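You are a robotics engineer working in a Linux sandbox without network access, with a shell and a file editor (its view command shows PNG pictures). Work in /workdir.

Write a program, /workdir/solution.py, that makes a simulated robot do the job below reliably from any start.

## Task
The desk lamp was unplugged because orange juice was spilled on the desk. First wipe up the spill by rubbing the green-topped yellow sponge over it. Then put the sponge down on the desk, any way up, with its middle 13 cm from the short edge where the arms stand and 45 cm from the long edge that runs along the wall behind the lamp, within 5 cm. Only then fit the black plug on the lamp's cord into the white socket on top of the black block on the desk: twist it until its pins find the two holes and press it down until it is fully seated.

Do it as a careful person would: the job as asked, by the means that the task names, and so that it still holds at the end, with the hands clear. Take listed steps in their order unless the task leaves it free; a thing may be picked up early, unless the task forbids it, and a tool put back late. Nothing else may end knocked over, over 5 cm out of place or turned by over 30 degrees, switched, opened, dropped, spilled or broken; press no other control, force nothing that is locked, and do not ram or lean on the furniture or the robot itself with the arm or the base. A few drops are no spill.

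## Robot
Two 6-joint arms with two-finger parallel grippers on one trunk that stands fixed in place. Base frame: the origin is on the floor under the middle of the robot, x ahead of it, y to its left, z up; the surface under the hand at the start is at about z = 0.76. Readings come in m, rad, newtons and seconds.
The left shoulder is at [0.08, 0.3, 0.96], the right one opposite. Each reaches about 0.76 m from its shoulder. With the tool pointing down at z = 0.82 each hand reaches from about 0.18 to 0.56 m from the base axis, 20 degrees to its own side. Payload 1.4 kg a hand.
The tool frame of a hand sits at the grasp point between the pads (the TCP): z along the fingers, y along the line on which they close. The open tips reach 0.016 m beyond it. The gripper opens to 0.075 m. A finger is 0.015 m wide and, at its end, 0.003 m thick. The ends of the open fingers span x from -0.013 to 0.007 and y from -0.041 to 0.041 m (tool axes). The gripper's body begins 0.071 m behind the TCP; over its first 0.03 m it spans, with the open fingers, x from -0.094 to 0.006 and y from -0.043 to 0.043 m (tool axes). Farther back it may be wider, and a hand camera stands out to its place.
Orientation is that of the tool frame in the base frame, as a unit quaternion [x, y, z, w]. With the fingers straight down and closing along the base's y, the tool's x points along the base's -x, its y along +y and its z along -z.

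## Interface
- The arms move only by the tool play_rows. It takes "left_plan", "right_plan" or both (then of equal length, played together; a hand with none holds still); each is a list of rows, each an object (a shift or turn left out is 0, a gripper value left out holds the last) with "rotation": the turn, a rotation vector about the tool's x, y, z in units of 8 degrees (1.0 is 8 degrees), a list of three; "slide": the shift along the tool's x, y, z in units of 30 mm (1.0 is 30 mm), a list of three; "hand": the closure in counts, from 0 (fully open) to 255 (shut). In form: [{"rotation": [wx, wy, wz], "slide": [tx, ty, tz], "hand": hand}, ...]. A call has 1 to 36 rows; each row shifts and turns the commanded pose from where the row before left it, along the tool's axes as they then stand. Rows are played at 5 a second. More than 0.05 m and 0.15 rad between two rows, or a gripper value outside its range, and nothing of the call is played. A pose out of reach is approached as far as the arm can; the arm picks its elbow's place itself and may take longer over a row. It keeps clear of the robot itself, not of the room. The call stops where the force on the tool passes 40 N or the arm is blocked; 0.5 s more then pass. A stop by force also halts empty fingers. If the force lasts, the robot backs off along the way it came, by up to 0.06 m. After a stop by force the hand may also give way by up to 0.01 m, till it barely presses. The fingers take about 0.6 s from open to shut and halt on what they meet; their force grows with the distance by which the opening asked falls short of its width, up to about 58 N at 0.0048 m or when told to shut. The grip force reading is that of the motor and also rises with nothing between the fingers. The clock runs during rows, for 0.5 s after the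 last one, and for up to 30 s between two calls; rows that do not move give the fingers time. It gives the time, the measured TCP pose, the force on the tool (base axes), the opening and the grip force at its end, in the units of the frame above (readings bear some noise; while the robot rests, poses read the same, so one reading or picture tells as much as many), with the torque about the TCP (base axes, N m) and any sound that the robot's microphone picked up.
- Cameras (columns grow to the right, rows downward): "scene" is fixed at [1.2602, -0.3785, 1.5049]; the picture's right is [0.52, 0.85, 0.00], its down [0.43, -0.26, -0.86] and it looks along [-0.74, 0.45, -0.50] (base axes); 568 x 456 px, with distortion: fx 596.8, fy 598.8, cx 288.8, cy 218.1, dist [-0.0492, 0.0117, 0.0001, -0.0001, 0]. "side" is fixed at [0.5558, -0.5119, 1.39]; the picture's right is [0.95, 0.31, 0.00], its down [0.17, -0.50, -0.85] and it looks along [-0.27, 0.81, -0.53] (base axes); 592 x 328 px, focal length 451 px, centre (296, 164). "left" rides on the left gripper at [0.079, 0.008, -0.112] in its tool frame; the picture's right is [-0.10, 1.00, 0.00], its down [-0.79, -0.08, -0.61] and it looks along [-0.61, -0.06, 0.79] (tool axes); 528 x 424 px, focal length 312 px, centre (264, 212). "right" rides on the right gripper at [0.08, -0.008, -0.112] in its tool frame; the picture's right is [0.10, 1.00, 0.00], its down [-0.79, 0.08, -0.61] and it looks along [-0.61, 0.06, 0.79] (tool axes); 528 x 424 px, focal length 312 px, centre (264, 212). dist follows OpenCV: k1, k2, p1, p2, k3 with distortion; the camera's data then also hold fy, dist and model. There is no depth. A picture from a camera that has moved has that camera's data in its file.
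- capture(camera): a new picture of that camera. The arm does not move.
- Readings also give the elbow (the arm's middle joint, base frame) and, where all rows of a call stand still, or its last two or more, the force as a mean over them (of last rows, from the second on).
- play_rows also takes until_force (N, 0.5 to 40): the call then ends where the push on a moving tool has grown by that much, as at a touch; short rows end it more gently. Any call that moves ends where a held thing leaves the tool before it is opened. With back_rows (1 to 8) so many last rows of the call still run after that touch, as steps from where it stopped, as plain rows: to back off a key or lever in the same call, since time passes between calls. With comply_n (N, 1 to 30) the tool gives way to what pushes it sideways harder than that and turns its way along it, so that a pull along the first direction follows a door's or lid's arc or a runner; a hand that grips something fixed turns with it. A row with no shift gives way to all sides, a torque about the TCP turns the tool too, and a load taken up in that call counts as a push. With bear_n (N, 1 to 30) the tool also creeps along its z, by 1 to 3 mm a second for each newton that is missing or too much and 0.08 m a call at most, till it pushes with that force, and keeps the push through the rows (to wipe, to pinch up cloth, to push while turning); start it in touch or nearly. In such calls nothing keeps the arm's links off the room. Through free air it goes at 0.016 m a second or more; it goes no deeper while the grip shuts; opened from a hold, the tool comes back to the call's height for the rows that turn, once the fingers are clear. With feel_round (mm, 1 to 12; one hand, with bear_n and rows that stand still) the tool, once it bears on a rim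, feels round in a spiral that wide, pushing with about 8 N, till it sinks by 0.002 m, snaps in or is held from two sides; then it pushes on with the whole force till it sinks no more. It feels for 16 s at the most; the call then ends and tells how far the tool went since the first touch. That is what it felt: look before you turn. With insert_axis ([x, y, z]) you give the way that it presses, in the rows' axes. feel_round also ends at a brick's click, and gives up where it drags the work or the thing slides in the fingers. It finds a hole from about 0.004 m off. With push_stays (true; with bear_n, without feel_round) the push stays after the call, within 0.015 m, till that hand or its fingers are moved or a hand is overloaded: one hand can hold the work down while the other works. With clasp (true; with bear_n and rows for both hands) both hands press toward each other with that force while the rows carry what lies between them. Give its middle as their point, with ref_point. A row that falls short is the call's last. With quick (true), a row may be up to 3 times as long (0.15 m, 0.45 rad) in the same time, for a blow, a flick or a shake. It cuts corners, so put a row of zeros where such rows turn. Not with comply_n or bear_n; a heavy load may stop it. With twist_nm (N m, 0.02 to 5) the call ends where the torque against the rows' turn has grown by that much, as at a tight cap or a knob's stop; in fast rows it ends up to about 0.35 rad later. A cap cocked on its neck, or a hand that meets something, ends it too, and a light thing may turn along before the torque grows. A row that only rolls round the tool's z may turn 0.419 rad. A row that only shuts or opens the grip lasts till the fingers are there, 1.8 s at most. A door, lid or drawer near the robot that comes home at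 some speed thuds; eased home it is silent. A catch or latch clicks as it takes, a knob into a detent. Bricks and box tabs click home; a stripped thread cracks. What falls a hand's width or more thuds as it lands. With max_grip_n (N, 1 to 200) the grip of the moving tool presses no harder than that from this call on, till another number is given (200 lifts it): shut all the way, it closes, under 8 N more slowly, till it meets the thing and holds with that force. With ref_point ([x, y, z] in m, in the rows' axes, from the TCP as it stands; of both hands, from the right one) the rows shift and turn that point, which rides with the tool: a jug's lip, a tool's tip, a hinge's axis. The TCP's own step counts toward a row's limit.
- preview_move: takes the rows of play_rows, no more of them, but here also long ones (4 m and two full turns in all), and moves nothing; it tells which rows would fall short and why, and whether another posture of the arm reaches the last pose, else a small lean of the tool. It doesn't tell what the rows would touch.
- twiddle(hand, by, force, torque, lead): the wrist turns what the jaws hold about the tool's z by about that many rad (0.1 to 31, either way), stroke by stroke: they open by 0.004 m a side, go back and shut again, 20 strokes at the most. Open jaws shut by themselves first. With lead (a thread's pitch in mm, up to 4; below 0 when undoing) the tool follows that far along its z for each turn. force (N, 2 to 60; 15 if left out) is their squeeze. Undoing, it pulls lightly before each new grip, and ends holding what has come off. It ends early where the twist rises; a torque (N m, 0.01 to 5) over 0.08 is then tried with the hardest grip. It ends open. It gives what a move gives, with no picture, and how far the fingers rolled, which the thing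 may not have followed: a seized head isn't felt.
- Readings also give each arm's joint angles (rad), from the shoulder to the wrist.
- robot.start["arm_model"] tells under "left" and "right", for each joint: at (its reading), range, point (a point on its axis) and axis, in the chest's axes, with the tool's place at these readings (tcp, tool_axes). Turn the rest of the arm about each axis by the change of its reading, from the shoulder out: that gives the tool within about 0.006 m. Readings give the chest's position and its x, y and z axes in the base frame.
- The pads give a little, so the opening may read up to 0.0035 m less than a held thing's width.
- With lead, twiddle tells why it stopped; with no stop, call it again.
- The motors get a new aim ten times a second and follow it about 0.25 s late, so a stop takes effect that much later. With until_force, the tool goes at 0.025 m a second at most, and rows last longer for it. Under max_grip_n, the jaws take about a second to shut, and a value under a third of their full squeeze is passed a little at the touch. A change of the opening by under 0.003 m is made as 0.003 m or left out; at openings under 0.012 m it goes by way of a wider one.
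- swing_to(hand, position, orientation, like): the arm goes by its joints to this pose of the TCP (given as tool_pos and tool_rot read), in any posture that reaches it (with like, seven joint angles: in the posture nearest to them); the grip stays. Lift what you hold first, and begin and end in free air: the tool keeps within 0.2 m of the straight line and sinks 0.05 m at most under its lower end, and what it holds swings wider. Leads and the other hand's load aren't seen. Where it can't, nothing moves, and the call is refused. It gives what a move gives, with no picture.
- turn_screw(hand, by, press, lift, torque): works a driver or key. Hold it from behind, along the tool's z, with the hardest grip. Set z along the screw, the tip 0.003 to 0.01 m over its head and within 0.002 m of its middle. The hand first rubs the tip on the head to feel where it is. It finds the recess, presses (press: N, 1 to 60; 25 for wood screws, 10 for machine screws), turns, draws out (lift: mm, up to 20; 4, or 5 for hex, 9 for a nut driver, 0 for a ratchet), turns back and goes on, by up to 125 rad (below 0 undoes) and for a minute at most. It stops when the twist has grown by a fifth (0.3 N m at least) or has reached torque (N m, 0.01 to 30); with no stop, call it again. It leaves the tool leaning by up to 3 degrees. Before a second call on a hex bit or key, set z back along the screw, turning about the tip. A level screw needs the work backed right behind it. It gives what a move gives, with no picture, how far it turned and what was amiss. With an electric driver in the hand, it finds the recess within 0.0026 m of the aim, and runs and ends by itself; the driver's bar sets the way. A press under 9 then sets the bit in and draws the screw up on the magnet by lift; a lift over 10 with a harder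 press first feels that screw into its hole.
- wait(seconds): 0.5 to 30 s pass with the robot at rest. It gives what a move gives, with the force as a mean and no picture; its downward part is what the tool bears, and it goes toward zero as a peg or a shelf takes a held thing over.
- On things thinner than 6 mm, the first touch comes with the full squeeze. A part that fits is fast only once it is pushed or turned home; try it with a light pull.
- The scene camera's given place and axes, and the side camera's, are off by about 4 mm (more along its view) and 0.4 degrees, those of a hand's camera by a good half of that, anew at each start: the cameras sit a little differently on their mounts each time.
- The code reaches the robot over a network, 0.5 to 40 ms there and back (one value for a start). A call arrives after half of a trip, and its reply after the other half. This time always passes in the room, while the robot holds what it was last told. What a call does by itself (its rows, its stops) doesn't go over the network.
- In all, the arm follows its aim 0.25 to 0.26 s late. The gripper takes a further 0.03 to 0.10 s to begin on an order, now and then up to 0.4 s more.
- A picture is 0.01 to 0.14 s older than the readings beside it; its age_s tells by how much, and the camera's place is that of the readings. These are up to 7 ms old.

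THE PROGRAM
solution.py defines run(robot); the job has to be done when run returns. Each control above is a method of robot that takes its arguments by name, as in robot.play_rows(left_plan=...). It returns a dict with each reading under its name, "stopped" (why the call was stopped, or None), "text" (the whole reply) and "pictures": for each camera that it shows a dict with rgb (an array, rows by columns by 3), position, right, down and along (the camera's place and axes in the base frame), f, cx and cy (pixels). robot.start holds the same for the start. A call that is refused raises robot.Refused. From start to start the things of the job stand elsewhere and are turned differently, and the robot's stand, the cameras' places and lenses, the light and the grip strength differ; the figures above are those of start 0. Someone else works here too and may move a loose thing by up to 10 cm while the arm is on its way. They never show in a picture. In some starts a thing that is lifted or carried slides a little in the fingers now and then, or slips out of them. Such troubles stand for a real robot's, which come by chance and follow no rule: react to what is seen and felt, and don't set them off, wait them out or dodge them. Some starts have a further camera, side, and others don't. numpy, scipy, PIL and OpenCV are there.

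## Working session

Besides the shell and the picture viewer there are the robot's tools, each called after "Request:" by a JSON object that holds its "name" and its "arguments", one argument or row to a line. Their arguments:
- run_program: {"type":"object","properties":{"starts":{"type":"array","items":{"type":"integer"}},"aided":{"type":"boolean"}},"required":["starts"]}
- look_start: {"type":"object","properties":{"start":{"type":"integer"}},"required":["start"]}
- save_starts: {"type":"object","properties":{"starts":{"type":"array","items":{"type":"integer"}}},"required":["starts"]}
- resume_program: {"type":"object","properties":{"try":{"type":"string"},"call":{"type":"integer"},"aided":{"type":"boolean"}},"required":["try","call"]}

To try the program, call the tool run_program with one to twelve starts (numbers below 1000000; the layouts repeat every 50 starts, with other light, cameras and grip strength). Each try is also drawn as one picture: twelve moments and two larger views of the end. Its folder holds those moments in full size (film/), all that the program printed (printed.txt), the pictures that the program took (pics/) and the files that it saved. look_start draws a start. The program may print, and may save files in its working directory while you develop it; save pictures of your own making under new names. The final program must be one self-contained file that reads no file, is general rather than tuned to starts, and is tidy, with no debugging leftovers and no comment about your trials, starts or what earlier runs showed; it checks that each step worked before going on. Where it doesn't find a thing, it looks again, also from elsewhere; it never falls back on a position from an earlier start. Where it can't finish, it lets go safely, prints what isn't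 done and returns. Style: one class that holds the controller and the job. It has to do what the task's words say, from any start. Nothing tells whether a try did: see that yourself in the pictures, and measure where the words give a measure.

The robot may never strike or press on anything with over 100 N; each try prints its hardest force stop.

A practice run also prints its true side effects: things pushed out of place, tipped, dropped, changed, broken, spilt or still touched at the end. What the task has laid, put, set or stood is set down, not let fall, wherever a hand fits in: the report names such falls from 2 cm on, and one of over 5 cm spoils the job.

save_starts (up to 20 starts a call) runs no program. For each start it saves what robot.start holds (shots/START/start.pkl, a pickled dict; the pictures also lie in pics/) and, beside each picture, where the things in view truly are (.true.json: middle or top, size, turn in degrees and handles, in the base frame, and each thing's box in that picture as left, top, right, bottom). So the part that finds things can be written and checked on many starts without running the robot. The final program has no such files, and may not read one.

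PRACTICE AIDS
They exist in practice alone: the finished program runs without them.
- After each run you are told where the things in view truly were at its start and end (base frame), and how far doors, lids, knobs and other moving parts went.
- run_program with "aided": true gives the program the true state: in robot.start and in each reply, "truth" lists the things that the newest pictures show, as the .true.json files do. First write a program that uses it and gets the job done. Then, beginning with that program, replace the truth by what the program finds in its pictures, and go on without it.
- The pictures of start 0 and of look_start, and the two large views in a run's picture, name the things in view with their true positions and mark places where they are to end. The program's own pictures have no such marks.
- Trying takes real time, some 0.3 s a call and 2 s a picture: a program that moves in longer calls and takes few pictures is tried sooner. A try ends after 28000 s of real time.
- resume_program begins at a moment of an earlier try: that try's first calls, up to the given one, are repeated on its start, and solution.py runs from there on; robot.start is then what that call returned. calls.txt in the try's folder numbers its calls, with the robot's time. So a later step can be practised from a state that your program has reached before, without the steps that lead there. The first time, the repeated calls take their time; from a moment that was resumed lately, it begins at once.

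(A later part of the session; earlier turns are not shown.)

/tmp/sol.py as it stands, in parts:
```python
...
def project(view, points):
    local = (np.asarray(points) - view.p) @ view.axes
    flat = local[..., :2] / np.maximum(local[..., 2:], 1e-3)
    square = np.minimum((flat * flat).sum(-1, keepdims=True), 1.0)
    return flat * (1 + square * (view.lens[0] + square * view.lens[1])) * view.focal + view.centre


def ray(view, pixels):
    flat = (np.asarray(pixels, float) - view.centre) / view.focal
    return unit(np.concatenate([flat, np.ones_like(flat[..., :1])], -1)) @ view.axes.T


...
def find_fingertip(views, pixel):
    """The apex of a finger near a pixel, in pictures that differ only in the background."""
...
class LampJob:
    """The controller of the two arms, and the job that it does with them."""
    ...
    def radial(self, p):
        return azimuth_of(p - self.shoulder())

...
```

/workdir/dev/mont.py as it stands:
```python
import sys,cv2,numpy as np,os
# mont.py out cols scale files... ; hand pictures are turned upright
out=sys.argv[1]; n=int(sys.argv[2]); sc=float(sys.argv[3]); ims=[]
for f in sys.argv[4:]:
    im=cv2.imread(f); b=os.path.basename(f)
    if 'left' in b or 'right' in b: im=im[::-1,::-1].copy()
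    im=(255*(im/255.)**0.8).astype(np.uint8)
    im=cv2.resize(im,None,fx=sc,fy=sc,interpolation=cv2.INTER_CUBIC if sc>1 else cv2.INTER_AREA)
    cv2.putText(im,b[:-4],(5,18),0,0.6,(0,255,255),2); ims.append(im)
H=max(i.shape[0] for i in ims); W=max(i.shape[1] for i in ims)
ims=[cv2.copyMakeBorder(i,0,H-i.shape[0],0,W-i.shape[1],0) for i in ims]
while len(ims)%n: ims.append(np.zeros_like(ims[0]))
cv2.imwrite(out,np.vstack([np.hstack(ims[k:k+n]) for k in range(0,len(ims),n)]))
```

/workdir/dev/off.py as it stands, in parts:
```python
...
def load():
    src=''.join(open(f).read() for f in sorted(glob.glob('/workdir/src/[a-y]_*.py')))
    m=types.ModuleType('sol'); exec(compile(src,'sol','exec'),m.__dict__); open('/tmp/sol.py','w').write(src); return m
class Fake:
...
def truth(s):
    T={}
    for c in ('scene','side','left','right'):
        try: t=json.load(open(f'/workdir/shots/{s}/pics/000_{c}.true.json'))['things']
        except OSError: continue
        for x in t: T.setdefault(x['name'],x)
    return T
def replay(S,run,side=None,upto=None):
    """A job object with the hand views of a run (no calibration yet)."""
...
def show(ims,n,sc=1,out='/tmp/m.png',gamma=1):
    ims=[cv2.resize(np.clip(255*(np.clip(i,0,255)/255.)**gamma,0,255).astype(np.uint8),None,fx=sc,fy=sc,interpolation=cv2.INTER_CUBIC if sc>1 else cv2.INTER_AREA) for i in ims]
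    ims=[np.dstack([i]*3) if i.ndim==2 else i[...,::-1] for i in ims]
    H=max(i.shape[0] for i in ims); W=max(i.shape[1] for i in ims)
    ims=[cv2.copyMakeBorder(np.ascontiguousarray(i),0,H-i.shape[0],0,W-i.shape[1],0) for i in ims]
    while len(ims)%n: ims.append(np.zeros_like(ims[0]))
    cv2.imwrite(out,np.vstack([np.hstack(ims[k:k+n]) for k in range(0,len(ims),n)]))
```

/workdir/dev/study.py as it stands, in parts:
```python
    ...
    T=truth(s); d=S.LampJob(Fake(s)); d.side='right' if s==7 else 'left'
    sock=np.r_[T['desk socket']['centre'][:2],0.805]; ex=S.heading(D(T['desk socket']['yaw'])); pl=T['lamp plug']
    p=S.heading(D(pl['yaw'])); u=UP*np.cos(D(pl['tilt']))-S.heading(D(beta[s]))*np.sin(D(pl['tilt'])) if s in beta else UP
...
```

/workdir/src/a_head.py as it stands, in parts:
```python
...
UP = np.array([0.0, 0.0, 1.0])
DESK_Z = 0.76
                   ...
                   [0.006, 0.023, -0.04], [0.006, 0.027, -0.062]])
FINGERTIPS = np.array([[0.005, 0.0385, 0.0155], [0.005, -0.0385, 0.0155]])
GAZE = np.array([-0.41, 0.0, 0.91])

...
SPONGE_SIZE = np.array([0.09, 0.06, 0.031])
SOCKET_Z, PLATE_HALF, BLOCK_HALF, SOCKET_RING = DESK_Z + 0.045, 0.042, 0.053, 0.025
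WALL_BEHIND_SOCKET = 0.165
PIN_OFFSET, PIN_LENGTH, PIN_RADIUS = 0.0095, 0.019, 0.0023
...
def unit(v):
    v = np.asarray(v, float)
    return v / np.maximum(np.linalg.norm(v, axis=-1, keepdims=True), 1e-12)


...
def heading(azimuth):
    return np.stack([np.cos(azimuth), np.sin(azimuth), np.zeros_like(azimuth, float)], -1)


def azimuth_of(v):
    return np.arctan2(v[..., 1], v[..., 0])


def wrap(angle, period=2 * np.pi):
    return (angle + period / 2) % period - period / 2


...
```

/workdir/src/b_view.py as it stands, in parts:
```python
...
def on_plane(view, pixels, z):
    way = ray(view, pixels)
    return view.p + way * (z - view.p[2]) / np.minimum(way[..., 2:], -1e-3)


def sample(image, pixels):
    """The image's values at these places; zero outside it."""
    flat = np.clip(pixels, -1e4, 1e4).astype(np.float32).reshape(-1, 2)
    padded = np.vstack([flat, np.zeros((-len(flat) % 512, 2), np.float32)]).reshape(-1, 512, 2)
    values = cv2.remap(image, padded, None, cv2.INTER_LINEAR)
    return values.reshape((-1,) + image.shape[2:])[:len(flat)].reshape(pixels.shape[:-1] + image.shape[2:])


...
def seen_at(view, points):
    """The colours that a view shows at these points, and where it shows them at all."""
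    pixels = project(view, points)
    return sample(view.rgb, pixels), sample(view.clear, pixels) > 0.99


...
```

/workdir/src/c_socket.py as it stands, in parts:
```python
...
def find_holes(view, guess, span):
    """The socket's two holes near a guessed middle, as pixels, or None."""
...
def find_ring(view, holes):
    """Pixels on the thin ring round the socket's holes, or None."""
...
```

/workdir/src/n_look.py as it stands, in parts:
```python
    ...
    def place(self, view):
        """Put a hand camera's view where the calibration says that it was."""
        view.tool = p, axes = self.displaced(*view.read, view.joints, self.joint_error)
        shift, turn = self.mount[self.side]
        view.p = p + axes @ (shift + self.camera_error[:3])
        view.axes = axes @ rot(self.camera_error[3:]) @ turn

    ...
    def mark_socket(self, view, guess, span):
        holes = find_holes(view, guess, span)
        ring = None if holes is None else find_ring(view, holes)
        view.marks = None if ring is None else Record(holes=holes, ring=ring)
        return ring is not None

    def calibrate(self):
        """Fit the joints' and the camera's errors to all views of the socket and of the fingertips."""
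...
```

```bash
cd /workdir && cat src/c_socket.py src/m_arm.py src/n_look.py
```

```text
# ---------------------------------------------------------------------- socket

def find_holes(view, guess, span):
    """The socket's two holes near a guessed middle, as pixels, or None."""
    cell = 0.0005
    points = level_grid(guess, span + 0.03, cell)
    rgb, seen = seen_at(view, points)
    grey = blur(rgb.mean(-1), 1.0)
    plate = cv2.morphologyEx(grey, cv2.MORPH_CLOSE, (ring_kernel(0, 11) > 0).astype(np.uint8))
    spots = blur((plate - grey) / (plate + 10) * seen, 2.5)
    border = cv2.erode(grey, (ring_kernel(11, 13) > 0).astype(np.uint8))
    spots *= (border > 0.55 * plate) & (plate > 25)
    found = [(np.array(at), value) for at, value in peaks(spots, 8, 14) if value > 0.12]
    best = None
    for (a, first), (b, second) in combinations(found, 2):
        apart = np.linalg.norm(a - b) * cell / (2 * PIN_OFFSET)
        row, column = (a + b) // 2
        paleness = rgb[row, column].min() / (rgb[row, column].max() + 4)
        off = np.linalg.norm(points[row, column] - guess)
        if abs(apart - 1) < 0.17 and paleness > 0.5 and off < span and (best is None or min(first, second) > best[0]):
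            best = min(first, second), a, b
    if best is None:
        return None
    holes = []
    for row, column in best[1:]:
        window = np.s_[max(row - 10, 0):row + 11, max(column - 10, 0):column + 11]
        depth = 1 - grey[window] / plate[window]
        weight = np.maximum(depth - 0.4 * depth.max(), 0)
        holes.append((points[window] * weight[..., None]).sum((0, 1)) / weight.sum())
    return project(view, np.array(holes))


def find_ring(view, holes):
    """Pixels on the thin ring round the socket's holes, or None."""
    middle = on_plane(view, holes, SOCKET_Z).mean(0)
    angles = np.linspace(0, 2 * np.pi, 72, endpoint=False)
    radii = SOCKET_RING + np.arange(-30, 31) * 0.0002
    around = angles[:, None] + np.linspace(-0.04, 0.04, 5)
    rgb, seen = seen_at(view, middle + radii[:, None, None] * heading(around)[:, None])
    level = np.log(rgb.mean((2, 3)) + 8)
    valley = (gaussian_filter1d(level, 6, axis=1) - gaussian_filter1d(level, 1.5, axis=1)) * seen.all(2)
    valley = np.clip(valley, -0.03, 0.03) + 0.05 * np.clip(valley, -0.2, 0.2)
    waves = np.c_[np.ones(72), np.cos(2 * angles), np.sin(2 * angles)]
    shapes = np.array(list(product(range(-12, 13, 2), range(-8, 9, 2), range(-8, 9, 2)))) @ waves.T + 30
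    expected = shapes[valley[np.arange(72), np.rint(shapes).astype(int)].sum(1).argmax()]
    near = np.where(abs(np.arange(61) - expected[:, None]) < 5, valley, -1.0)
    at = np.clip(near.argmax(1), 1, 59)
    before, deepest, after = (valley[np.arange(72), at + k] for k in (-1, 0, 1))
    good = (deepest > 0.006) & (deepest >= np.maximum(before, after))
    if good.sum() < 36:
        return None
    radius = radii[at] + 0.0001 * (before - after) / np.minimum(before - 2 * deepest + after, -1e-9)
    return project(view, (middle + radius[:, None] * heading(angles))[good])


def socket_misfit(view, marks, middle, azimuth):
    """By how many pixels the holes and the ring miss a socket at this place."""
    holes = project(view, middle + np.outer([-1, 1], heading(azimuth) * PIN_OFFSET))
    if (holes[1] - holes[0]) @ (marks.holes[1] - marks.holes[0]) < 0:
        holes = holes[::-1]
    outward = unit(on_plane(view, marks.ring, SOCKET_Z) - middle)
    rim = middle + outward * SOCKET_RING
    pixels = project(view, rim)
    along = unit(project(view, rim + 1e-4 * np.cross(UP, outward)) - pixels)
    off = marks.ring - pixels
    return (holes - marks.holes).ravel(), off[:, 0] * along[:, 1] - off[:, 1] * along[:, 0]


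def find_fingertip(views, pixel):
    """The apex of a finger near a pixel, in pictures that differ only in the background."""
    left, top = np.rint(pixel).astype(int) - 24
    patch = np.max([view.rgb[top:top + 49, left:left + 49] for view in views], 0)
    level = cv2.resize(blur(patch[..., 0] - 0.6 * patch[..., 2], 0.6), None, fx=4, fy=4, interpolation=cv2.INTER_CUBIC)
    finger = level < (np.percentile(level, 3) + np.median(level)) / 2
    _, labels = cv2.connectedComponents(finger.astype(np.uint8))
    roots = labels[-1][finger[-1]]
    if len(roots) == 0:
        return None
    rows, columns = np.nonzero(labels == np.bincount(roots).argmax())
    if not 16 < rows.min() < 170:
        return None
    return np.array([columns[rows < rows.min() + 8].mean(), rows.min()]) / 4 - 0.375 + [left, top]


class LampJob:
    """The controller of the two arms, and the job that it does with them."""

    def __init__(self, robot):
        self.robot = robot
        self.state = robot.start
        self.side = "left"
        self.aim = {side: self.read_pose(side) for side in SIDES}
        self.first_views = {name: make_view(picture) for name, picture in robot.start["pictures"].items()}
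        self.mount = {}
        for side in SIDES:
            (p, axes), view = self.aim[side], self.first_views[side]
            self.mount[side] = axes.T @ (view.p - p), axes.T @ view.axes
            mask_hand(view, (p, axes), self.state[side + "_grip_width"], 12)
        self.joint_error = np.zeros(6)
        self.camera_error = np.zeros(6)
        self.views = []
        self.socket = None
        self.desk_azimuth = None

    # -------------------------------------------------------------- kinematics

    def shoulder(self, side=None):
        point = self.robot.start["arm_model"][side or self.side]["point"][0]
        return np.array([point[0], point[1], 0.0]) + self.robot.start["chest position"]

    def radial(self, p):
        return azimuth_of(p - self.shoulder())

    def forward(self, q):
        """The tool's position and axes at these joint angles."""
        mirror = SIDES[self.side]
        angles = np.array([q[1], q[1] + q[2] - FOREARM_KINK, q[1] + q[2] + q[3]])
        links = np.array([UPPER_ARM, FOREARM, WRIST_LINK])
        swing = rot(UP * -mirror * q[0])
        axes = (swing @ rot([0, angles[2], 0]) @ rot([-mirror * (q[4] - np.pi / 2), 0, 0])
                @ rot(UP * -mirror * q[5]))
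        wrist = swing @ [SHOULDER_OUT + links @ np.sin(angles), 0, links @ np.cos(angles)]
        return self.shoulder() + wrist + axes @ WRIST_TO_TCP, axes

    def inverse(self, p, axes):
        """Joint angles for tool poses, and how far (rad) they stay from the joints' limits."""
        mirror = SIDES[self.side]
        wrist = p - axes @ WRIST_TO_TCP - self.shoulder()
        swing = azimuth_of(wrist)
        out, across = heading(swing), heading(swing + np.pi / 2)
        x, z = axes[..., 0], axes[..., 2]
        sideways = np.clip((z * across).sum(-1), -1, 1)
        link = unit(z - sideways[..., None] * across)
        pitch = np.arctan2((link * out).sum(-1), link[..., 2]) % (2 * np.pi)
        r = (wrist * out).sum(-1) - SHOULDER_OUT - WRIST_LINK * np.sin(pitch)
        h = wrist[..., 2] - WRIST_LINK * np.cos(pitch)
        cosine = (r * r + h * h - UPPER_ARM ** 2 - FOREARM ** 2) / (2 * UPPER_ARM * FOREARM)
        bend = np.arccos(np.clip(cosine, -1, 1))
        upper = np.arctan2(r, h) - np.arctan2(FOREARM * np.sin(bend), UPPER_ARM + FOREARM * np.cos(bend))
        unrolled = np.cross(across, link)
        roll = np.arctan2((np.cross(unrolled, x) * z).sum(-1), (unrolled * x).sum(-1))
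        elbow = bend + FOREARM_KINK
        q = np.stack([-mirror * swing, upper, elbow, pitch - upper - elbow,
                      np.pi / 2 + mirror * np.arcsin(sideways), -mirror * roll], -1)
        limits = np.array(self.robot.start["arm_model"][self.side]["range"])[JOINTS]
        read = q - self.joint_error
        margin = np.minimum(read - limits[:, 0], limits[:, 1] - read).min(-1)
        return q, np.minimum(margin, np.where(cosine < 1, bend - 0.2, 0.8 - cosine))

    def margin(self, p, axes):
        return self.inverse(p, axes)[1]

    def read_pose(self, side=None):
        side = side or self.side
        return (np.array(self.state[side + "_tool_pos"]),
                Rotation.from_quat(self.state[side + "_tool_rot"]).as_matrix())

    def read_joints(self):
        return np.array(self.state[self.side + "_joint angles"])[JOINTS]

    def displaced(self, p, axes, q, change):
        """Where a pose that belongs to the joint angles q gets to when they change."""
        p0, axes0 = self.forward(q)
        p1, axes1 = self.forward(q + change)
        turn = axes1 @ axes0.T
        return p1 + turn @ (p - p0), turn @ axes

    def pose(self):
        """The calibrated pose of the tool."""
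        return self.displaced(*self.read_pose(), self.read_joints(), self.joint_error)

    def as_read(self, p, axes):
        """The pose that the readings show when the tool is truly at this one."""
        return self.displaced(p, axes, self.inverse(p, axes)[0], -self.joint_error)

    def opening(self):
        return self.state[self.side + "_grip_width"]

    def force(self):
        return np.array(self.state[self.side + "_wrist_force"])

    # ------------------------------------------------------------------ motion

    def play(self, poses, opening=None, **options):
        """Lead the commanded pose through these poses; tell whether all rows ran."""
        for first in range(0, len(poses), 36):
            part = poses[first:first + 36]
            rows, (p, axes) = [], self.aim[self.side]
            for p1, axes1 in part:
                rows.append({"slide": (axes.T @ (p1 - p) / 0.03).tolist(),
                             "rotation": (rotvec(axes.T @ axes1) / np.radians(8)).tolist()})
                if opening is not None:
                    rows[-1]["hand"] = int(round(255 * (1 - opening / FULL_OPENING)))
                p, axes = p1, axes1
            self.state = self.robot.play_rows(**{self.side + "_plan": rows}, **options)
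            self.aim[self.side] = part[-1]
            if self.state["stopped"] or "out of reach" in self.state["text"]:
                self.aim[self.side] = self.read_pose()
                return False
        return True

    @staticmethod
    def line(start, end, step=0.03, turn=0.12):
        """Poses along the straight way from one pose to another."""
        shift, twist = end[0] - start[0], rotvec(end[1] @ start[1].T)
        count = max(1, int(np.ceil(max(np.linalg.norm(shift) / step, np.linalg.norm(twist) / turn))))
        return [(start[0] + shift * k / count, rot(twist * k / count) @ start[1]) for k in range(1, count + 1)]

    def way(self, start, end, step):
        """The straight way, or the way by the joints where that leaves the arm's reach."""
        poses = self.line(start, end, step)
        q, margin = self.inverse(*map(np.array, zip(start, *poses)))
        if margin.min() > min(margin[0], margin[-1], 0.1) - 0.05:
            return poses
        corners = [self.forward(angles) for angles in np.linspace(q[0], q[-1], len(poses) + 3)[1:-1]]
        corners = [start] + corners + [end]
        return [pose for a, b in zip(corners, corners[1:]) for pose in self.line(a, b, step)]

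    def move(self, p, axes=None, within=None, step=0.03, **options):
        """Go to a pose; with a tolerance, aim off until the soft joints are there."""
        goal = self.as_read(np.asarray(p, float), self.pose()[1] if axes is None else axes)
        if not self.play(self.way(self.aim[self.side], goal, step), **options):
            return False
        return within is None or self.settle(goal, within)

    def settle(self, goal, within):
        for attempt in range(6):
            now, aim = self.read_pose(), self.aim[self.side]
            miss, twist = goal[0] - now[0], rotvec(goal[1] @ now[1].T)
            if np.linalg.norm(miss) < within:
                break
            gain = 1.0 if attempt == 0 else 0.8
            lead = limited(aim[0] + gain * miss - goal[0], 0.025)
            if not self.play(self.line(aim, (goal[0] + lead, rot(gain * twist) @ aim[1]))):
                return False
        return True

    def grip(self, opening, **options):
        self.play([self.aim[self.side]] * 2, opening, **options)

    def rest(self, rows=2):
        return self.play([self.aim[self.side]] * rows)

    # ------------------------------------------------- looking and calibrating

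    def place(self, view):
        """Put a hand camera's view where the calibration says that it was."""
        view.tool = p, axes = self.displaced(*view.read, view.joints, self.joint_error)
        shift, turn = self.mount[self.side]
        view.p = p + axes @ (shift + self.camera_error[:3])
        view.axes = axes @ rot(self.camera_error[3:]) @ turn

    def look(self):
        view = make_view(self.robot.capture(camera=self.side)["pictures"][self.side])
        shift, turn = self.mount[self.side]
        axes = view.axes @ turn.T
        view.read, view.joints = (view.p - axes @ shift, axes), self.read_joints()
        view.opening, view.marks = self.opening(), None
        self.place(view)
        mask_hand(view, view.tool, view.opening, 10)
        self.views.append(view)
        return view

    def look_from(self, target, swing, lean, height):
        """Picture a place, as nearly as the arm can from the side and slant that are asked."""
        options = product((1.0, 0.75, 0.5, 0.25, 0.0), np.arange(0, 60, 5))
        for share, extra in sorted(options, key=lambda option: option[1] + 40 * (1 - option[0])):
            axes = leaning(self.radial(target) + np.radians(swing * share), np.radians(min(lean + extra, 60)))
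            gaze, camera = axes @ GAZE, axes @ self.mount[self.side][0]
            p = target - gaze * (target[2] - height - camera[2]) / gaze[2] - camera
            if self.margin(p, axes) > 0.15 and self.wall_room(p, axes) > 0.02:
                break
        else:
            return None
        if not (self.move(p, axes, opening=FULL_OPENING) and self.rest(1)):
            raise GiveUp("the arm was stopped on its way to a look")
        return self.look()

    def wall_room(self, p, axes):
        """How far the wrist stays from the wall."""
        if self.socket is None:
            return np.ones(np.shape(p)[:-1])
        return WALL_BEHIND_SOCKET - 0.05 - (p - axes @ WRIST_TO_TCP - self.socket) @ heading(self.desk_azimuth + np.pi / 2)

    def mark_socket(self, view, guess, span):
        holes = find_holes(view, guess, span)
        ring = None if holes is None else find_ring(view, holes)
        view.marks = None if ring is None else Record(holes=holes, ring=ring)
        return ring is not None

    def calibrate(self):
        """Fit the joints' and the camera's errors to all views of the socket and of the fingertips."""
        marked = [view for view in self.views if view.marks]
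        spread = np.r_[np.radians([1, 1, 1, 3, 3, 3]), [0.003] * 3, np.radians([0.3] * 3)]
        wide = [view for view in self.views if view.opening > FULL_OPENING - 0.001]
        tips = [] if len(wide) < 3 else [
            (tip, find_fingertip(wide, project(wide[0], wide[0].tool[0] + wide[0].tool[1] @ tip))) for tip in FINGERTIPS]

        def misfit(x):
            self.joint_error, self.camera_error = np.split(x[:12] * spread, 2)
            parts = [x[:12], x[15:]]
            for view, play in zip(marked, x[15:].reshape(-1, 3)):
                self.place(view)
                holes, ring = socket_misfit(view, view.marks, np.r_[x[12:14], SOCKET_Z] + 0.001 * play, x[14])
                parts += [holes / 0.3, ring / 1.0]
            p, axes = marked[0].tool
            parts += [(project(marked[0], p + axes @ tip) - pixel) / 1.0 for tip, pixel in tips if pixel is not None]
            return np.concatenate(parts)

        start = np.r_[np.r_[self.joint_error, self.camera_error] / spread, self.socket[:2], self.desk_azimuth,
                      np.zeros(3 * len(marked))]
        scale = np.r_[np.ones(12), 0.003, 0.003, 0.02, np.ones(3 * len(marked))]
        fit = least_squares(misfit, start, x_scale=scale, loss="soft_l1", f_scale=2.0, max_nfev=25)
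        misfit(fit.x)
        self.socket, self.desk_azimuth = np.r_[fit.x[12:14], SOCKET_Z], fit.x[14]
        for view in self.views:
            self.place(view)
        return fit

    def find_socket(self, candidates):
        """Look at the likely places until one shows the socket, then at that from several sides."""
        for guess, swing in product(candidates, (0, 30)):
            view = self.look_from(guess, swing, 15, 0.94)
            if view and self.mark_socket(view, guess, 0.06):
                break
        else:
            raise GiveUp("the socket was not found")
        holes = on_plane(view, view.marks.holes, SOCKET_Z)
        self.socket = holes.mean(0)
        self.desk_azimuth = self.radial(guess) + wrap(azimuth_of(holes[1] - holes[0]) - self.radial(guess), np.pi)
        self.calibrate()
        for swing, lean in ((-35, 30), (0, 45), (55, 40), (25, 15)):
            view = self.look_from(self.socket, swing, lean, 0.91)
            if view and self.mark_socket(view, self.socket, 0.03):
                self.calibrate()
        if sum(view.marks is not None for view in self.views) < 2:
            raise GiveUp("the socket could not be measured")

    def choose_arm(self, socket):
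        """Take the arm that is nearer to the socket, and draw the other one back."""
        nearer, idle = sorted(SIDES, key=lambda side: np.linalg.norm(socket - self.shoulder(side)))
        self.side = idle
        self.move(self.shoulder() + [0.18, 0.0, 0.08], leaning(0.0, 0.0))
        self.side = nearer
```

```bash
cd /workdir && cat dev/devtools.py dev/e10.py dev/off.py dev/build.sh dev/last.sh
```

```text
import pickle, time
class Tap:
    """Records every reply, for offline replay."""
    def __init__(s,robot): s.robot=robot; s.start=robot.start; s.Refused=robot.Refused; s.log=[]; s.truth=robot.start.get('truth')
    def __getattr__(s,name):
        def call(**k):
            r=getattr(s.robot,name)(**k); s.log.append((name,k,r)); s.truth=r.get('truth') or s.truth; return r
        return call
class Dev(LampJob):
    def __init__(s,robot): super().__init__(Tap(robot))
    def show(s,tag='',what='lamp plug'):
        r=s.state; k=s.side; p,R=s.pose(); t=s.thing(what)
        print(tag,'t',r['time'],'p',np.round(p,4),'az %.0f lean %.0f'%(np.degrees(azimuth_of(R[:,1]))-90,np.degrees(np.arccos(-R[2,2]))),'F',r[k+'_wrist_force'],'w',r[k+'_grip_width'],r[k+'_grip_force'],(r['stopped'] or '')[:90],
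              [l for l in r['text'].split('\n') if not l.startswith(('left_','right','time','chest','stop','left j'))] or '', t and (t['centre'],t.get('yaw'),t.get('tilt')))
    def thing(s,n):
        for t in s.robot.truth or []:
            if t['name']==n: return t
    def save(s): pickle.dump((s.robot.start,s.robot.log),open('log.pkl','wb'))
    def mv(s,tag,*a,**k): r=s.move(*a,**k); s.show(tag); return r
def run(robot):
    d=Dev(robot)
    try:
        V=list(d.first_views.values()); sp=sponge_candidates(V)[0][0]
        C=[c for c,_ in socket_candidates(V) if np.linalg.norm(c-sp)<0.45]
        d.choose_arm(C[0]); d.find_socket(C)
        print([v.marks and len(v.marks.ring) for v in d.views],np.round(d.socket,4),round(np.degrees(d.desk_azimuth),1),np.round(np.degrees(d.joint_error),1),np.round(d.camera_error[:3]*1e3,1))
        pl=np.array(d.thing('lamp plug')['centre']) if d.thing('lamp plug') else d.socket-[0,0.12,0.02]
        for sw,ln,h in ((0,10,0.93),(-40,25,0.91),(40,25,0.91),(25,50,0.89),(-25,50,0.89)): d.look_from(pl,sw,ln,h)
        for sw,ln,h in ((0,0,0.99),(-40,10,0.96),(30,10,0.96)): d.look_from(sp-[0,0.04,0.03],sw,ln,h)
    finally: d.save()
"""Offline helpers: build the class from src and wrap a fake robot."""
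import pickle, glob, json, types, numpy as np, cv2, sys
def load():
    src=''.join(open(f).read() for f in sorted(glob.glob('/workdir/src/[a-y]_*.py')))
    m=types.ModuleType('sol'); exec(compile(src,'sol','exec'),m.__dict__); open('/tmp/sol.py','w').write(src); return m
class Fake:
    class Refused(Exception): pass
    def __init__(s,start): s.start=pickle.load(open(f'/workdir/shots/{start}/start.pkl','rb')) if isinstance(start,int) else start
def truth(s):
    T={}
    for c in ('scene','side','left','right'):
        try: t=json.load(open(f'/workdir/shots/{s}/pics/000_{c}.true.json'))['things']
        except OSError: continue
        for x in t: T.setdefault(x['name'],x)
    return T
def replay(S,run,side=None,upto=None):
    """A job object with the hand views of a run (no calibration yet)."""
    start,log=pickle.load(open(glob.glob(f'/workdir/runs/{run}*/log.pkl')[0],'rb'))
    f=Fake(start); d=S.LampJob(f); d.log=log
    for i,(name,k,r) in enumerate(log[:upto]):
        if name=='capture' and k['camera'] in ('left','right'):
            d.side=k['camera']; f.capture=lambda camera,r=r:r; v=d.look(); v.truth={t['name']:t for t in r.get('truth',[])}; v.call=i+1
        elif name!='capture': d.state=r
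    return d
def show(ims,n,sc=1,out='/tmp/m.png',gamma=1):
    ims=[cv2.resize(np.clip(255*(np.clip(i,0,255)/255.)**gamma,0,255).astype(np.uint8),None,fx=sc,fy=sc,interpolation=cv2.INTER_CUBIC if sc>1 else cv2.INTER_AREA) for i in ims]
    ims=[np.dstack([i]*3) if i.ndim==2 else i[...,::-1] for i in ims]
    H=max(i.shape[0] for i in ims); W=max(i.shape[1] for i in ims)
    ims=[cv2.copyMakeBorder(np.ascontiguousarray(i),0,H-i.shape[0],0,W-i.shape[1],0) for i in ims]
    while len(ims)%n: ims.append(np.zeros_like(ims[0]))
    cv2.imwrite(out,np.vstack([np.hstack(ims[k:k+n]) for k in range(0,len(ims),n)]))
#!/bin/bash
cd /workdir; cat src/[a-y]_*.py dev/devtools.py dev/$1.py > solution.py; python3 -m py_compile solution.py
#!/bin/bash
# last.sh cols scale [pattern]
cd /workdir; R=$(ls -dt runs/* | head -1); echo $R
python3 dev/mont.py /tmp/m.png $1 $2 $(ls $R/pics/*$3*.png | grep -v /000)
```

```bash
cd /workdir && cat runs/020_start7/printed.txt | head -30; cat runs/020_start16/printed.txt | head; ls runs/020_start16/pics runs/020_start7/pics; python3 dev/mont.py /tmp/m.png 4 0.7 $(ls runs/020_start16/pics/*.png | grep -v /000 | grep left | tail -13)
```

```text
Traceback (most recent call last):
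  File "solution.py", line 584, in run
    d.choose_arm(C[0]); d.find_socket(C)
                        ~~~~~~~~~~~~~^^^
  File "solution.py", line 550, in find_socket
    raise GiveUp("the socket could not be measured")
<run_path>.GiveUp: the socket could not be measured
[72, 72, 62, 57, 72] [0.7301 0.2657 0.805 ] -0.7 [ 0.  -0.7  2.  -0.2 -2.6  2.2] [-0.9 -0.4 -0.6]
runs/020_start16/pics:
000_left.json
000_left.png
000_right.json
000_right.png
000_scene.json
000_scene.png
000_side.json
000_side.png
005_left.json
005_left.png
008_left.json
008_left.png
011_left.json
011_left.png
015_left.json
015_left.png
018_left.json
018_left.png
022_left.json
022_left.png
025_left.json
025_left.png
029_left.json
029_left.png
032_left.json
032_left.png
036_left.json
036_left.png
039_left.json
039_left.png
043_left.json
043_left.png
046_left.json
046_left.png

runs/020_start7/pics:
000_left.json
000_left.png
000_right.json
000_right.png
000_scene.json
000_scene.png
000_side.json
000_side.png
005_right.json
005_right.png
008_right.json
008_right.png
012_right.json
012_right.png
015_right.json
015_right.png
019_right.json
019_right.png
```

View /workdir/start0/pics/000_scene.png

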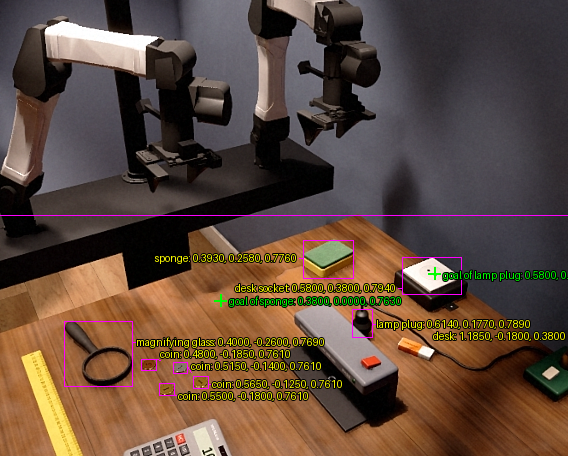

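View /tmp/m.png

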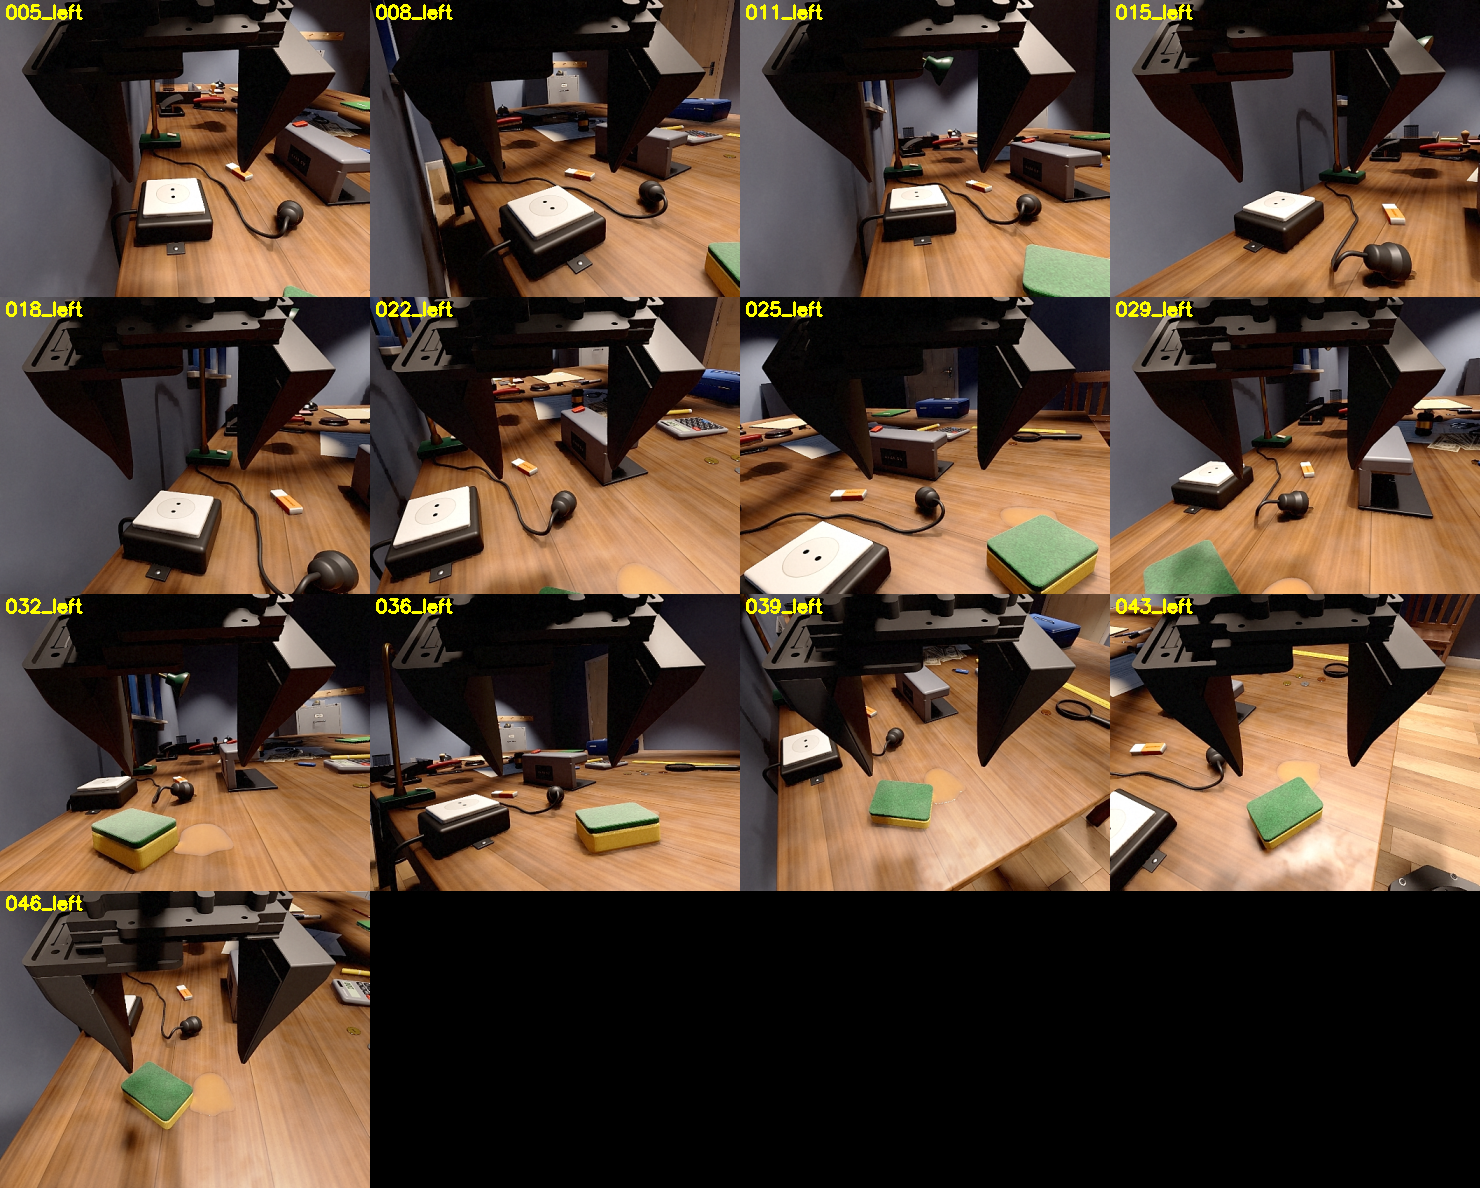

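```bash
cd /workdir && cat > /tmp/t1.py <<'E'
import sys; sys.path.insert(0,'dev')
from off import *
S=load(); np.set_printoptions(precision=2,suppress=True,linewidth=160)
out={'left':[], 'right':[]}; ims=[]
for s in range(50):
    d=S.LampJob(Fake(s))
    for side in ('left','right'):
        v=d.first_views[side]; p,R=d.aim[side]
        px=[S.project(v,p+R@t) for t in S.FINGERTIPS]
        f=[S.find_fingertip([v],x) for x in px]
        if any(x is None for x in f): continue
        # apex on the tool plane z=0.0155
        pts=[]
        for x in f:
            w=R.T@S.ray(v,x); o=d.mount[side][0]; pts.append(o+w*(0.0155-o[2])/w[2])
        out[side].append(np.r_[s,d.mount[side][0]*1e3,v.focal[0],f[0],f[1],pts[0][:2]*1e3,pts[1][:2]*1e3])
        if s<8 and side=='left':
            for x in f:
                l,t=np.rint(x).astype(int)-16; im=cv2.resize(v.rgb[t:t+33,l:l+33],None,fx=5,fy=5,interpolation=cv2.INTER_NEAREST)
                cv2.circle(im,tuple(np.rint((x-[l,t]+0.5)*5).astype(int).tolist()),2,(0,255,0),-1); ims.append(im)
for side in out:
    a=np.array(out[side]); print(side,len(a)); print(a[:8]); print('med',np.median(a,0)); print('mad',1.48*np.median(abs(a-np.median(a,0)),0))
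show(ims,8)
E
python3 /tmp/t1.py
```

```text
left 37
[[   0.     79.03    6.78 -112.66  312.1   343.96  160.12  175.5   174.88    6.7    37.09    6.59  -42.18]
 [   1.     79.21    6.99 -112.63  312.1   345.93  159.62  173.    174.12    7.09   38.38    7.14  -42.83]
 [   2.     79.3     7.08 -112.56  312.1   344.53  159.12  176.69  174.12    7.15   37.52    6.9   -41.35]
 [   4.     79.35    7.3  -112.65  312.1   345.94  171.88  179.27  185.12    0.3    38.76    0.58  -41.65]
 [   5.     79.46    6.92 -112.68  312.1   352.47  164.12  187.1   178.88    4.51   41.27    4.07  -37.18]
 [   6.     79.4     7.18 -112.46  312.1   348.29  161.88  177.83  176.88    5.88   39.56    5.59  -40.88]
 [   7.     79.32    7.12 -112.58  312.1   345.16  166.12  178.93  180.62    3.52   37.91    3.3   -41.36]
 [  10.     79.23    7.28 -112.7   312.1   341.89  165.38  177.32  179.62    3.72   36.42    3.49  -42.09]]
med [  23.     79.18    7.18 -112.58  312.1   348.94  162.88  179.74  178.88    5.32   39.56    4.07  -40.53]
mad [17.76  0.17  0.18  0.16  0.    5.44  3.33  4.4   2.96  2.62  2.45  1.85  2.31]
right 36
[[   0.     80.86   -6.04 -112.23  312.1   348.08  174.62  180.1   160.12    8.34   41.22    8.36  -37.55]
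 [   1.     80.5    -6.23 -112.35  312.1   344.95  182.12  180.41  168.62    3.75   40.9     3.5   -37.68]
 [   2.     80.85   -6.08 -112.59  312.1   345.2   177.88  173.57  163.38    6.36   40.49    6.36  -40.69]
 [   3.     80.45   -6.5  -112.67  312.1   345.72  175.62  177.8   161.62    7.15   39.91    7.06  -39.22]
 [   5.     80.79   -6.34 -112.41  312.1   343.64  181.12  177.01  166.88    4.38   40.12    4.57  -39.26]
 [   6.     80.42   -6.29 -112.78  312.1   348.08  181.12  179.25  165.12    4.45   42.35    5.17  -38.21]
 [   7.     80.75   -6.53 -112.32  312.1   341.18  178.62  174.1   163.88    5.56   38.1     5.89  -40.95]
 [  10.     80.68   -6.68 -112.24  312.1   349.01  178.62  179.72  164.38    5.83   41.57    5.79  -38.59]]
med [  23.5    80.66   -6.31 -112.57  312.1   347.58  177.25  178.1   162.38    6.37   41.17    6.41  -38.62]
mad [18.5   0.22  0.2   0.25  0.    4.18  2.59  2.81  2.22  1.6   1.46  1.56  1.32]
```

View /tmp/m.png

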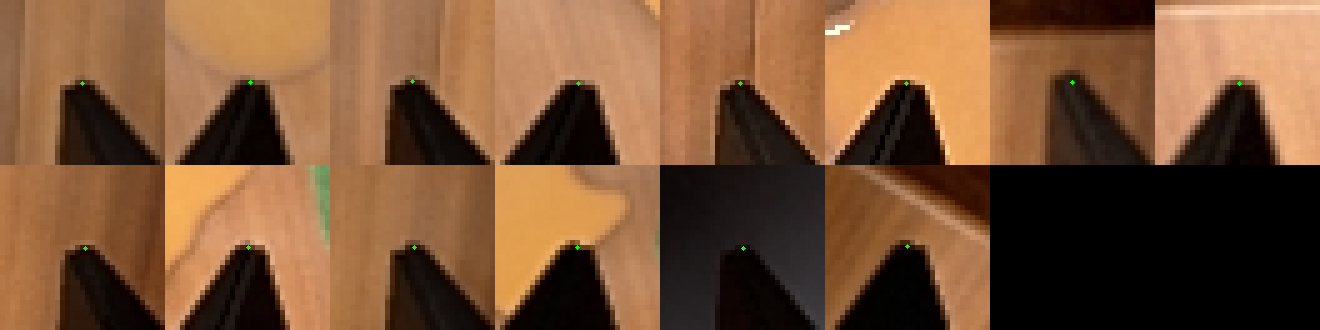

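```bash
cd /workdir && python3 - <<'E'
import re
s=open('src/c_socket.py').read()
a=s.index('def socket_misfit'); b=s.index('def find_fingertip')
new='''def find_outline(view, middle, azimuth):
    """Pixels on the plate's rounded edges that face away from the camera, and how far out they should seem."""
    pixels, widths = [], []
    depths = PLATE_HALF + np.arange(-60, 61) * 0.0002
    for outward in heading(azimuth + np.arange(4) * np.pi / 2):
        slant = (PLATE_HALF - (view.p - middle) @ outward) / (view.p[2] - SOCKET_Z)
        lines = middle + np.linspace(-0.028, 0.028, 15)[:, None, None] * np.cross(UP, outward) + depths[:, None] * outward
        rgb, seen = seen_at(view, lines)
        grey = rgb[..., 2]
        drop = -gaussian_filter1d(grey, 2, axis=1, order=1)
        at, each = drop[:, 12:-12].argmax(1) + 12, np.arange(len(lines))
        good = seen.all(1) & (grey[each, at + 12] < 0.7 * grey[each, at - 12]) & (slant > -0.2)
        good &= abs(at - np.polyval(np.polyfit(each, at, 1), each)) < 5
        if good.sum() >= 8:
            pixels += list(project(view, lines[each, at][good]))
            widths += [PLATE_HALF - PLATE_ROUNDING * (1 + slant - np.hypot(1, slant))] * good.sum()
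    return np.reshape(pixels, (-1, 2)), np.array(widths)


def socket_misfit(view, marks, middle, azimuth):
    """By how many pixels the holes, the ring and the plate's edges miss a socket at this place."""
    holes = project(view, middle + np.outer([-1, 1], heading(azimuth) * PIN_OFFSET))
    if (holes[1] - holes[0]) @ (marks.holes[1] - marks.holes[0]) < 0:
        holes = holes[::-1]
    pixels = np.vstack([marks.ring, marks.outline])
    points = on_plane(view, pixels, middle[2]) - middle
    outward = unit(points)
    square = outward[len(marks.ring):]
    square[:] = heading(azimuth + np.rint((azimuth_of(square) - azimuth) / (np.pi / 2)) * np.pi / 2)
    beyond = (points * outward).sum(1) - np.r_[np.full(len(marks.ring), SOCKET_RING), marks.widths]
    rim = middle + points - outward * beyond[:, None]
    expected = project(view, rim)
    along = unit(project(view, rim + 1e-4 * np.cross(UP, outward)) - expected)
    off = pixels - expected
    return (holes - marks.holes).ravel(), off[:, 0] * along[:, 1] - off[:, 1] * along[:, 0]


def socket_marks(view, guess, span):
    """What a view shows of the socket near a guessed place, or None."""
    holes = find_holes(view, guess, span)
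    if holes is None:
        return None
    ends = on_plane(view, holes, SOCKET_Z)
    ring = find_ring(view, ends.mean(0))
    outline, widths = find_outline(view, ends.mean(0), azimuth_of(ends[1] - ends[0]))
    return Record(holes=holes, ring=ring, outline=outline, widths=widths) if len(ring) + len(outline) >= 20 else None


'''
s=s[:a]+new+s[b:]
s=s.replace('''def find_ring(view, holes):
    """Pixels on the thin ring round the socket's holes, or None."""
    middle = on_plane(view, holes, SOCKET_Z).mean(0)
''','''def find_ring(view, middle):
    """Pixels on the thin ring round the socket's holes; none where it is too faint."""
''').replace('''    if good.sum() < 36:
        return None
''','''    if good.sum() < 36:
        return np.zeros((0, 2))
''')
open('src/c_socket.py','w').write(s)
s=open('src/a_head.py').read()
s=s.replace('FINGERTIPS = np.array([[0.005, 0.0385, 0.0155], [0.005, -0.0385, 0.0155]])','FINGERTIPS = np.array([[0.0055, 0.04, 0.0155], [0.0055, -0.04, 0.0155]])')
s=s.replace('SOCKET_Z, PLATE_HALF, BLOCK_HALF, SOCKET_RING = DESK_Z + 0.045, 0.042, 0.053, 0.025','SOCKET_Z, SOCKET_RING, BLOCK_HALF = DESK_Z + 0.045, 0.025, 0.053\nPLATE_HALF, PLATE_ROUNDING = 0.0425, 0.0035')
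s=s.replace('GAZE = np.array([-0.41, 0.0, 0.91])','GAZE = np.array([-0.33, 0.0, 0.944])')
open('src/a_head.py','w').write(s)
s=open('src/n_look.py').read()
s=s.replace('''        holes = find_holes(view, guess, span)
        ring = None if holes is None else find_ring(view, holes)
        view.marks = None if ring is None else Record(holes=holes, ring=ring)
        return ring is not None
''','''        view.marks = socket_marks(view, guess, span)
        return view.marks is not None
''')
open('src/n_look.py','w').write(s)
s=open('src/b_view.py').read()
s=s.replace("padded = np.vstack([flat, np.zeros((-len(flat) % 512, 2), np.float32)])","padded = np.vstack([flat, np.zeros((512 - len(flat) % 512, 2), np.float32)])")
open('src/b_view.py','w').write(s)
E
cat > /tmp/t2.py <<'E'
import sys; sys.path.insert(0,'dev')
from off import *
import time
S=load(); np.set_printoptions(precision=2,suppress=True,linewidth=160)
for run in sys.argv[1:]:
    d=replay(S,run); s=int(run.split('start')[1]); T=truth(s%50); sock=np.array(T['desk socket']['centre']); sock[2]=S.SOCKET_Z
    d.socket=None
    for i,v in enumerate(d.views):
        if d.mark_socket(v,sock if d.socket is None else d.socket,0.06 if d.socket is None else 0.03):
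            if d.socket is None:
                h=S.on_plane(v,v.marks.holes,S.SOCKET_Z); d.socket=h.mean(0); d.desk_azimuth=d.radial(sock)+S.wrap(S.azimuth_of(h[1]-h[0])-d.radial(sock),np.pi)
            t=time.process_time(); f=d.calibrate(); t=time.process_time()-t
            print(i,len(v.marks.ring),len(v.marks.outline),'sock',(d.socket-sock)*1e3,'az %.1f'%np.degrees(d.desk_azimuth),'je',np.degrees(d.joint_error),'cam',d.camera_error[:3]*1e3,'%.1fs'%t)
        else: print(i,'none')
    print(f.x[15:].reshape(-1,3))
    M=[v for v in d.views if v.marks]
    for v,pl in zip(M,f.x[15:].reshape(-1,3)):
        h,r=S.socket_misfit(v,v.marks,d.socket+pl*1e-3,d.desk_azimuth); n=len(v.marks.ring)
        print(h,'ring',n and (r[:n].mean().round(2),r[:n].std().round(2)),'out',r[n:][::5])
E
python3 /tmp/t2.py 020_start7 020_start16
```

```text
0 44 29 sock [11.4  13.43  0.  ] az -44.6 je [-0.   -0.81 -0.44  0.16 -0.95  0.7 ] cam [-5.09  4.66  7.41] 0.1s
1 none
2 0 24 sock [10.05 10.76  0.  ] az -45.1 je [-0.   -0.77 -0.2  -0.03 -0.79  1.02] cam [-4.88  4.57  7.04] 0.1s
3 none
4 0 38 sock [11.26  9.68  0.  ] az -45.1 je [-0.    0.21 -0.47 -1.42 -0.56  1.1 ] cam [-4.67  4.62  6.15] 0.2s
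[[ 0.74  0.29 -0.75]
 [ 0.29 -1.4   0.78]
 [-1.13  0.95  0.11]]
[-0.09  0.08 -0.02  0.1 ] ring (np.float64(0.55), np.float64(0.19)) out [ 0.03  0.04 -0.07 -0.27  0.04 -0.41]
[0.02 0.06 0.03 0.18] ring 0 out [-0.28 -0.15 -0.02 -0.24  0.09]
[-0.06 -0.05  0.09  0.07] ring 0 out [-0.03 -0.3  -0.01  0.03 -0.23 -0.04 -0.17 -0.11]
0 72 44 sock [ -1.45 -12.15   0.  ] az -1.3 je [-0.    0.09  0.11  1.28 -2.46  1.31] cam [ 2.31  2.13 -4.16] 0.1s
1 72 30 sock [ -2.45 -13.2    0.  ] az -0.9 je [-0.    0.11  0.09  1.36 -2.63  1.89] cam [ 2.37  2.12 -4.25] 0.1s
2 56 39 sock [ -4.03 -12.49   0.  ] az -0.6 je [-0.   -0.29  0.69  1.31 -2.38  2.04] cam [ 2.61  1.96 -3.99] 0.2s
3 61 26 sock [ -3.57 -13.04   0.  ] az -0.8 je [ 0.   -0.13  0.54  1.28 -2.54  1.89] cam [ 2.76  1.78 -4.16] 0.6s
4 72 30 sock [ -3.73 -12.05   0.  ] az -0.5 je [ 0.   -0.1   0.57  1.2  -2.48  2.07] cam [ 2.94  1.58 -4.39] 1.5s
5 72 30 sock [ -4.52 -11.79   0.  ] az -0.3 je [ 0.   -0.13  0.59  1.27 -2.43  2.34] cam [ 3.27  1.27 -4.86] 0.7s
6 72 30 sock [ -4.7  -11.63   0.  ] az -0.3 je [ 0.   -0.14  0.6   1.29 -2.42  2.34] cam [ 3.29  1.29 -4.75] 1.1s
7 none
8 none
9 57 23 sock [ -4.02 -12.67   0.  ] az -0.6 je [ 0.01 -0.04  0.49  1.29 -2.56  2.12] cam [ 3.39  1.33 -4.57] 1.5s
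10 none
11 none
12 none
[[ 0.06  1.34 -0.29]
 [-0.08  0.33 -0.22]
 [ 0.09 -1.59  0.7 ]
 [ 0.07  0.04  0.2 ]
 [-0.43  1.36  0.07]
 [ 0.4  -2.3  -0.16]
 [-0.25  0.21  0.48]
 [ 0.12 -0.05 -0.78]]
[-0.02 -0.07 -0.02  0.16] ring (np.float64(0.05), np.float64(0.13)) out [-0.29 -0.36 -0.09 -0.08 -0.45 -0.33 -0.46 -0.24 -0.01]
[ 0.09  0.13 -0.08 -0.03] ring (np.float64(0.03), np.float64(0.12)) out [-0.24 -0.14 -0.33  0.19  0.18  0.02]
[-0.04 -0.12 -0.04  0.13] ring (np.float64(0.14), np.float64(0.16)) out [-0.36 -0.71  0.02  0.06 -0.04  0.14 -0.06 -0.1 ]
[ 0.08 -0.06 -0.14  0.01] ring (np.float64(0.09), np.float64(0.16)) out [-0.27 -0.11  0.17 -0.33  0.14  0.02]
[-0.01 -0.07 -0.01  0.1 ] ring (np.float64(0.04), np.float64(0.12)) out [-0.35 -0.31 -0.08 -0.2  -0.13  0.11]
[ 0.09 -0.17 -0.05  0.04] ring (np.float64(0.01), np.float64(0.11)) out [-0.17 -0.02  0.03  0.34  0.05 -0.28]
[ 0.08  0.1  -0.04 -0.12] ring (np.float64(-0.03), np.float64(0.08)) out [-0.18 -0.05  0.11 -0.09  0.01  0.11]
[ 0.03  0.02 -0.07  0.03] ring (np.float64(0.21), np.float64(0.16)) out [ 0.05  0.13 -0.06 -0.03 -0.01]
```

```bash
cd /workdir && cat > /tmp/t3.py <<'E'
import sys; sys.path.insert(0,'dev')
from off import *
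S=load(); np.set_printoptions(precision=2,suppress=True,linewidth=160)
ims=[]
for run in sys.argv[1:]:
    d=replay(S,run); v0=d.views[0]; p,R=v0.tool
    px=[S.project(v0,p+R@t) for t in S.FINGERTIPS]; print('nominal',px)
    for V in [[d.first_views[d.side]]]+[[v] for v in d.views[:6]]+[d.views]:
        f=[S.find_fingertip(V,x) for x in px]; print(f, getattr(V[0],'opening',0))
        for x,y in zip(px,f):
            l,t=np.rint(x).astype(int)-16; im=cv2.resize(np.max([v.rgb[t:t+33,l:l+33] for v in V],0),None,fx=5,fy=5,interpolation=cv2.INTER_NEAREST)
            if y is not None: cv2.circle(im,tuple(np.rint((y-[l,t]+0.5)*5).astype(int).tolist()),2,(0,255,0),-1)
            ims.append(im)
show(ims,8,gamma=0.6)
E
python3 /tmp/t3.py 020_start7 020_start16
```

```text
nominal [array([345.04, 179.06]), array([176.23, 164.78])]
[array([341.2 , 178.62]), array([174.11, 163.88])] 0
[array([341.19, 178.12]), array([173.25, 179.38])] 0.075
[array([341.66, 177.62]), array([174.22, 165.12])] 0.075
[array([340.84, 178.38]), None] 0.075
[array([341.  , 178.38]), array([173.66, 163.38])] 0.075
[array([341.21, 178.12]), array([174.85, 163.62])] 0.075
[array([341.  , 178.12]), array([159.55, 161.12])] 0.075
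nominal [array([349.61, 162.18]), array([180.22, 176.73])]
[array([342.17, 162.62]), array([179.38, 176.62])] 0
[array([342.18, 162.38]), array([179.33, 177.12])] 0.075
[array([349.48, 160.62]), array([176.13, 176.62])] 0.075
[array([343.32, 162.88]), array([179.65, 176.62])] 0.075
[array([341.79, 162.62]), array([182.42, 160.62])] 0.075
[array([342.05, 162.38]), array([179.64, 176.62])] 0.075
[None, array([179.14, 162.62])] 0.075
[array([342.21, 162.62]), array([179.24, 176.88])] 0.075
```

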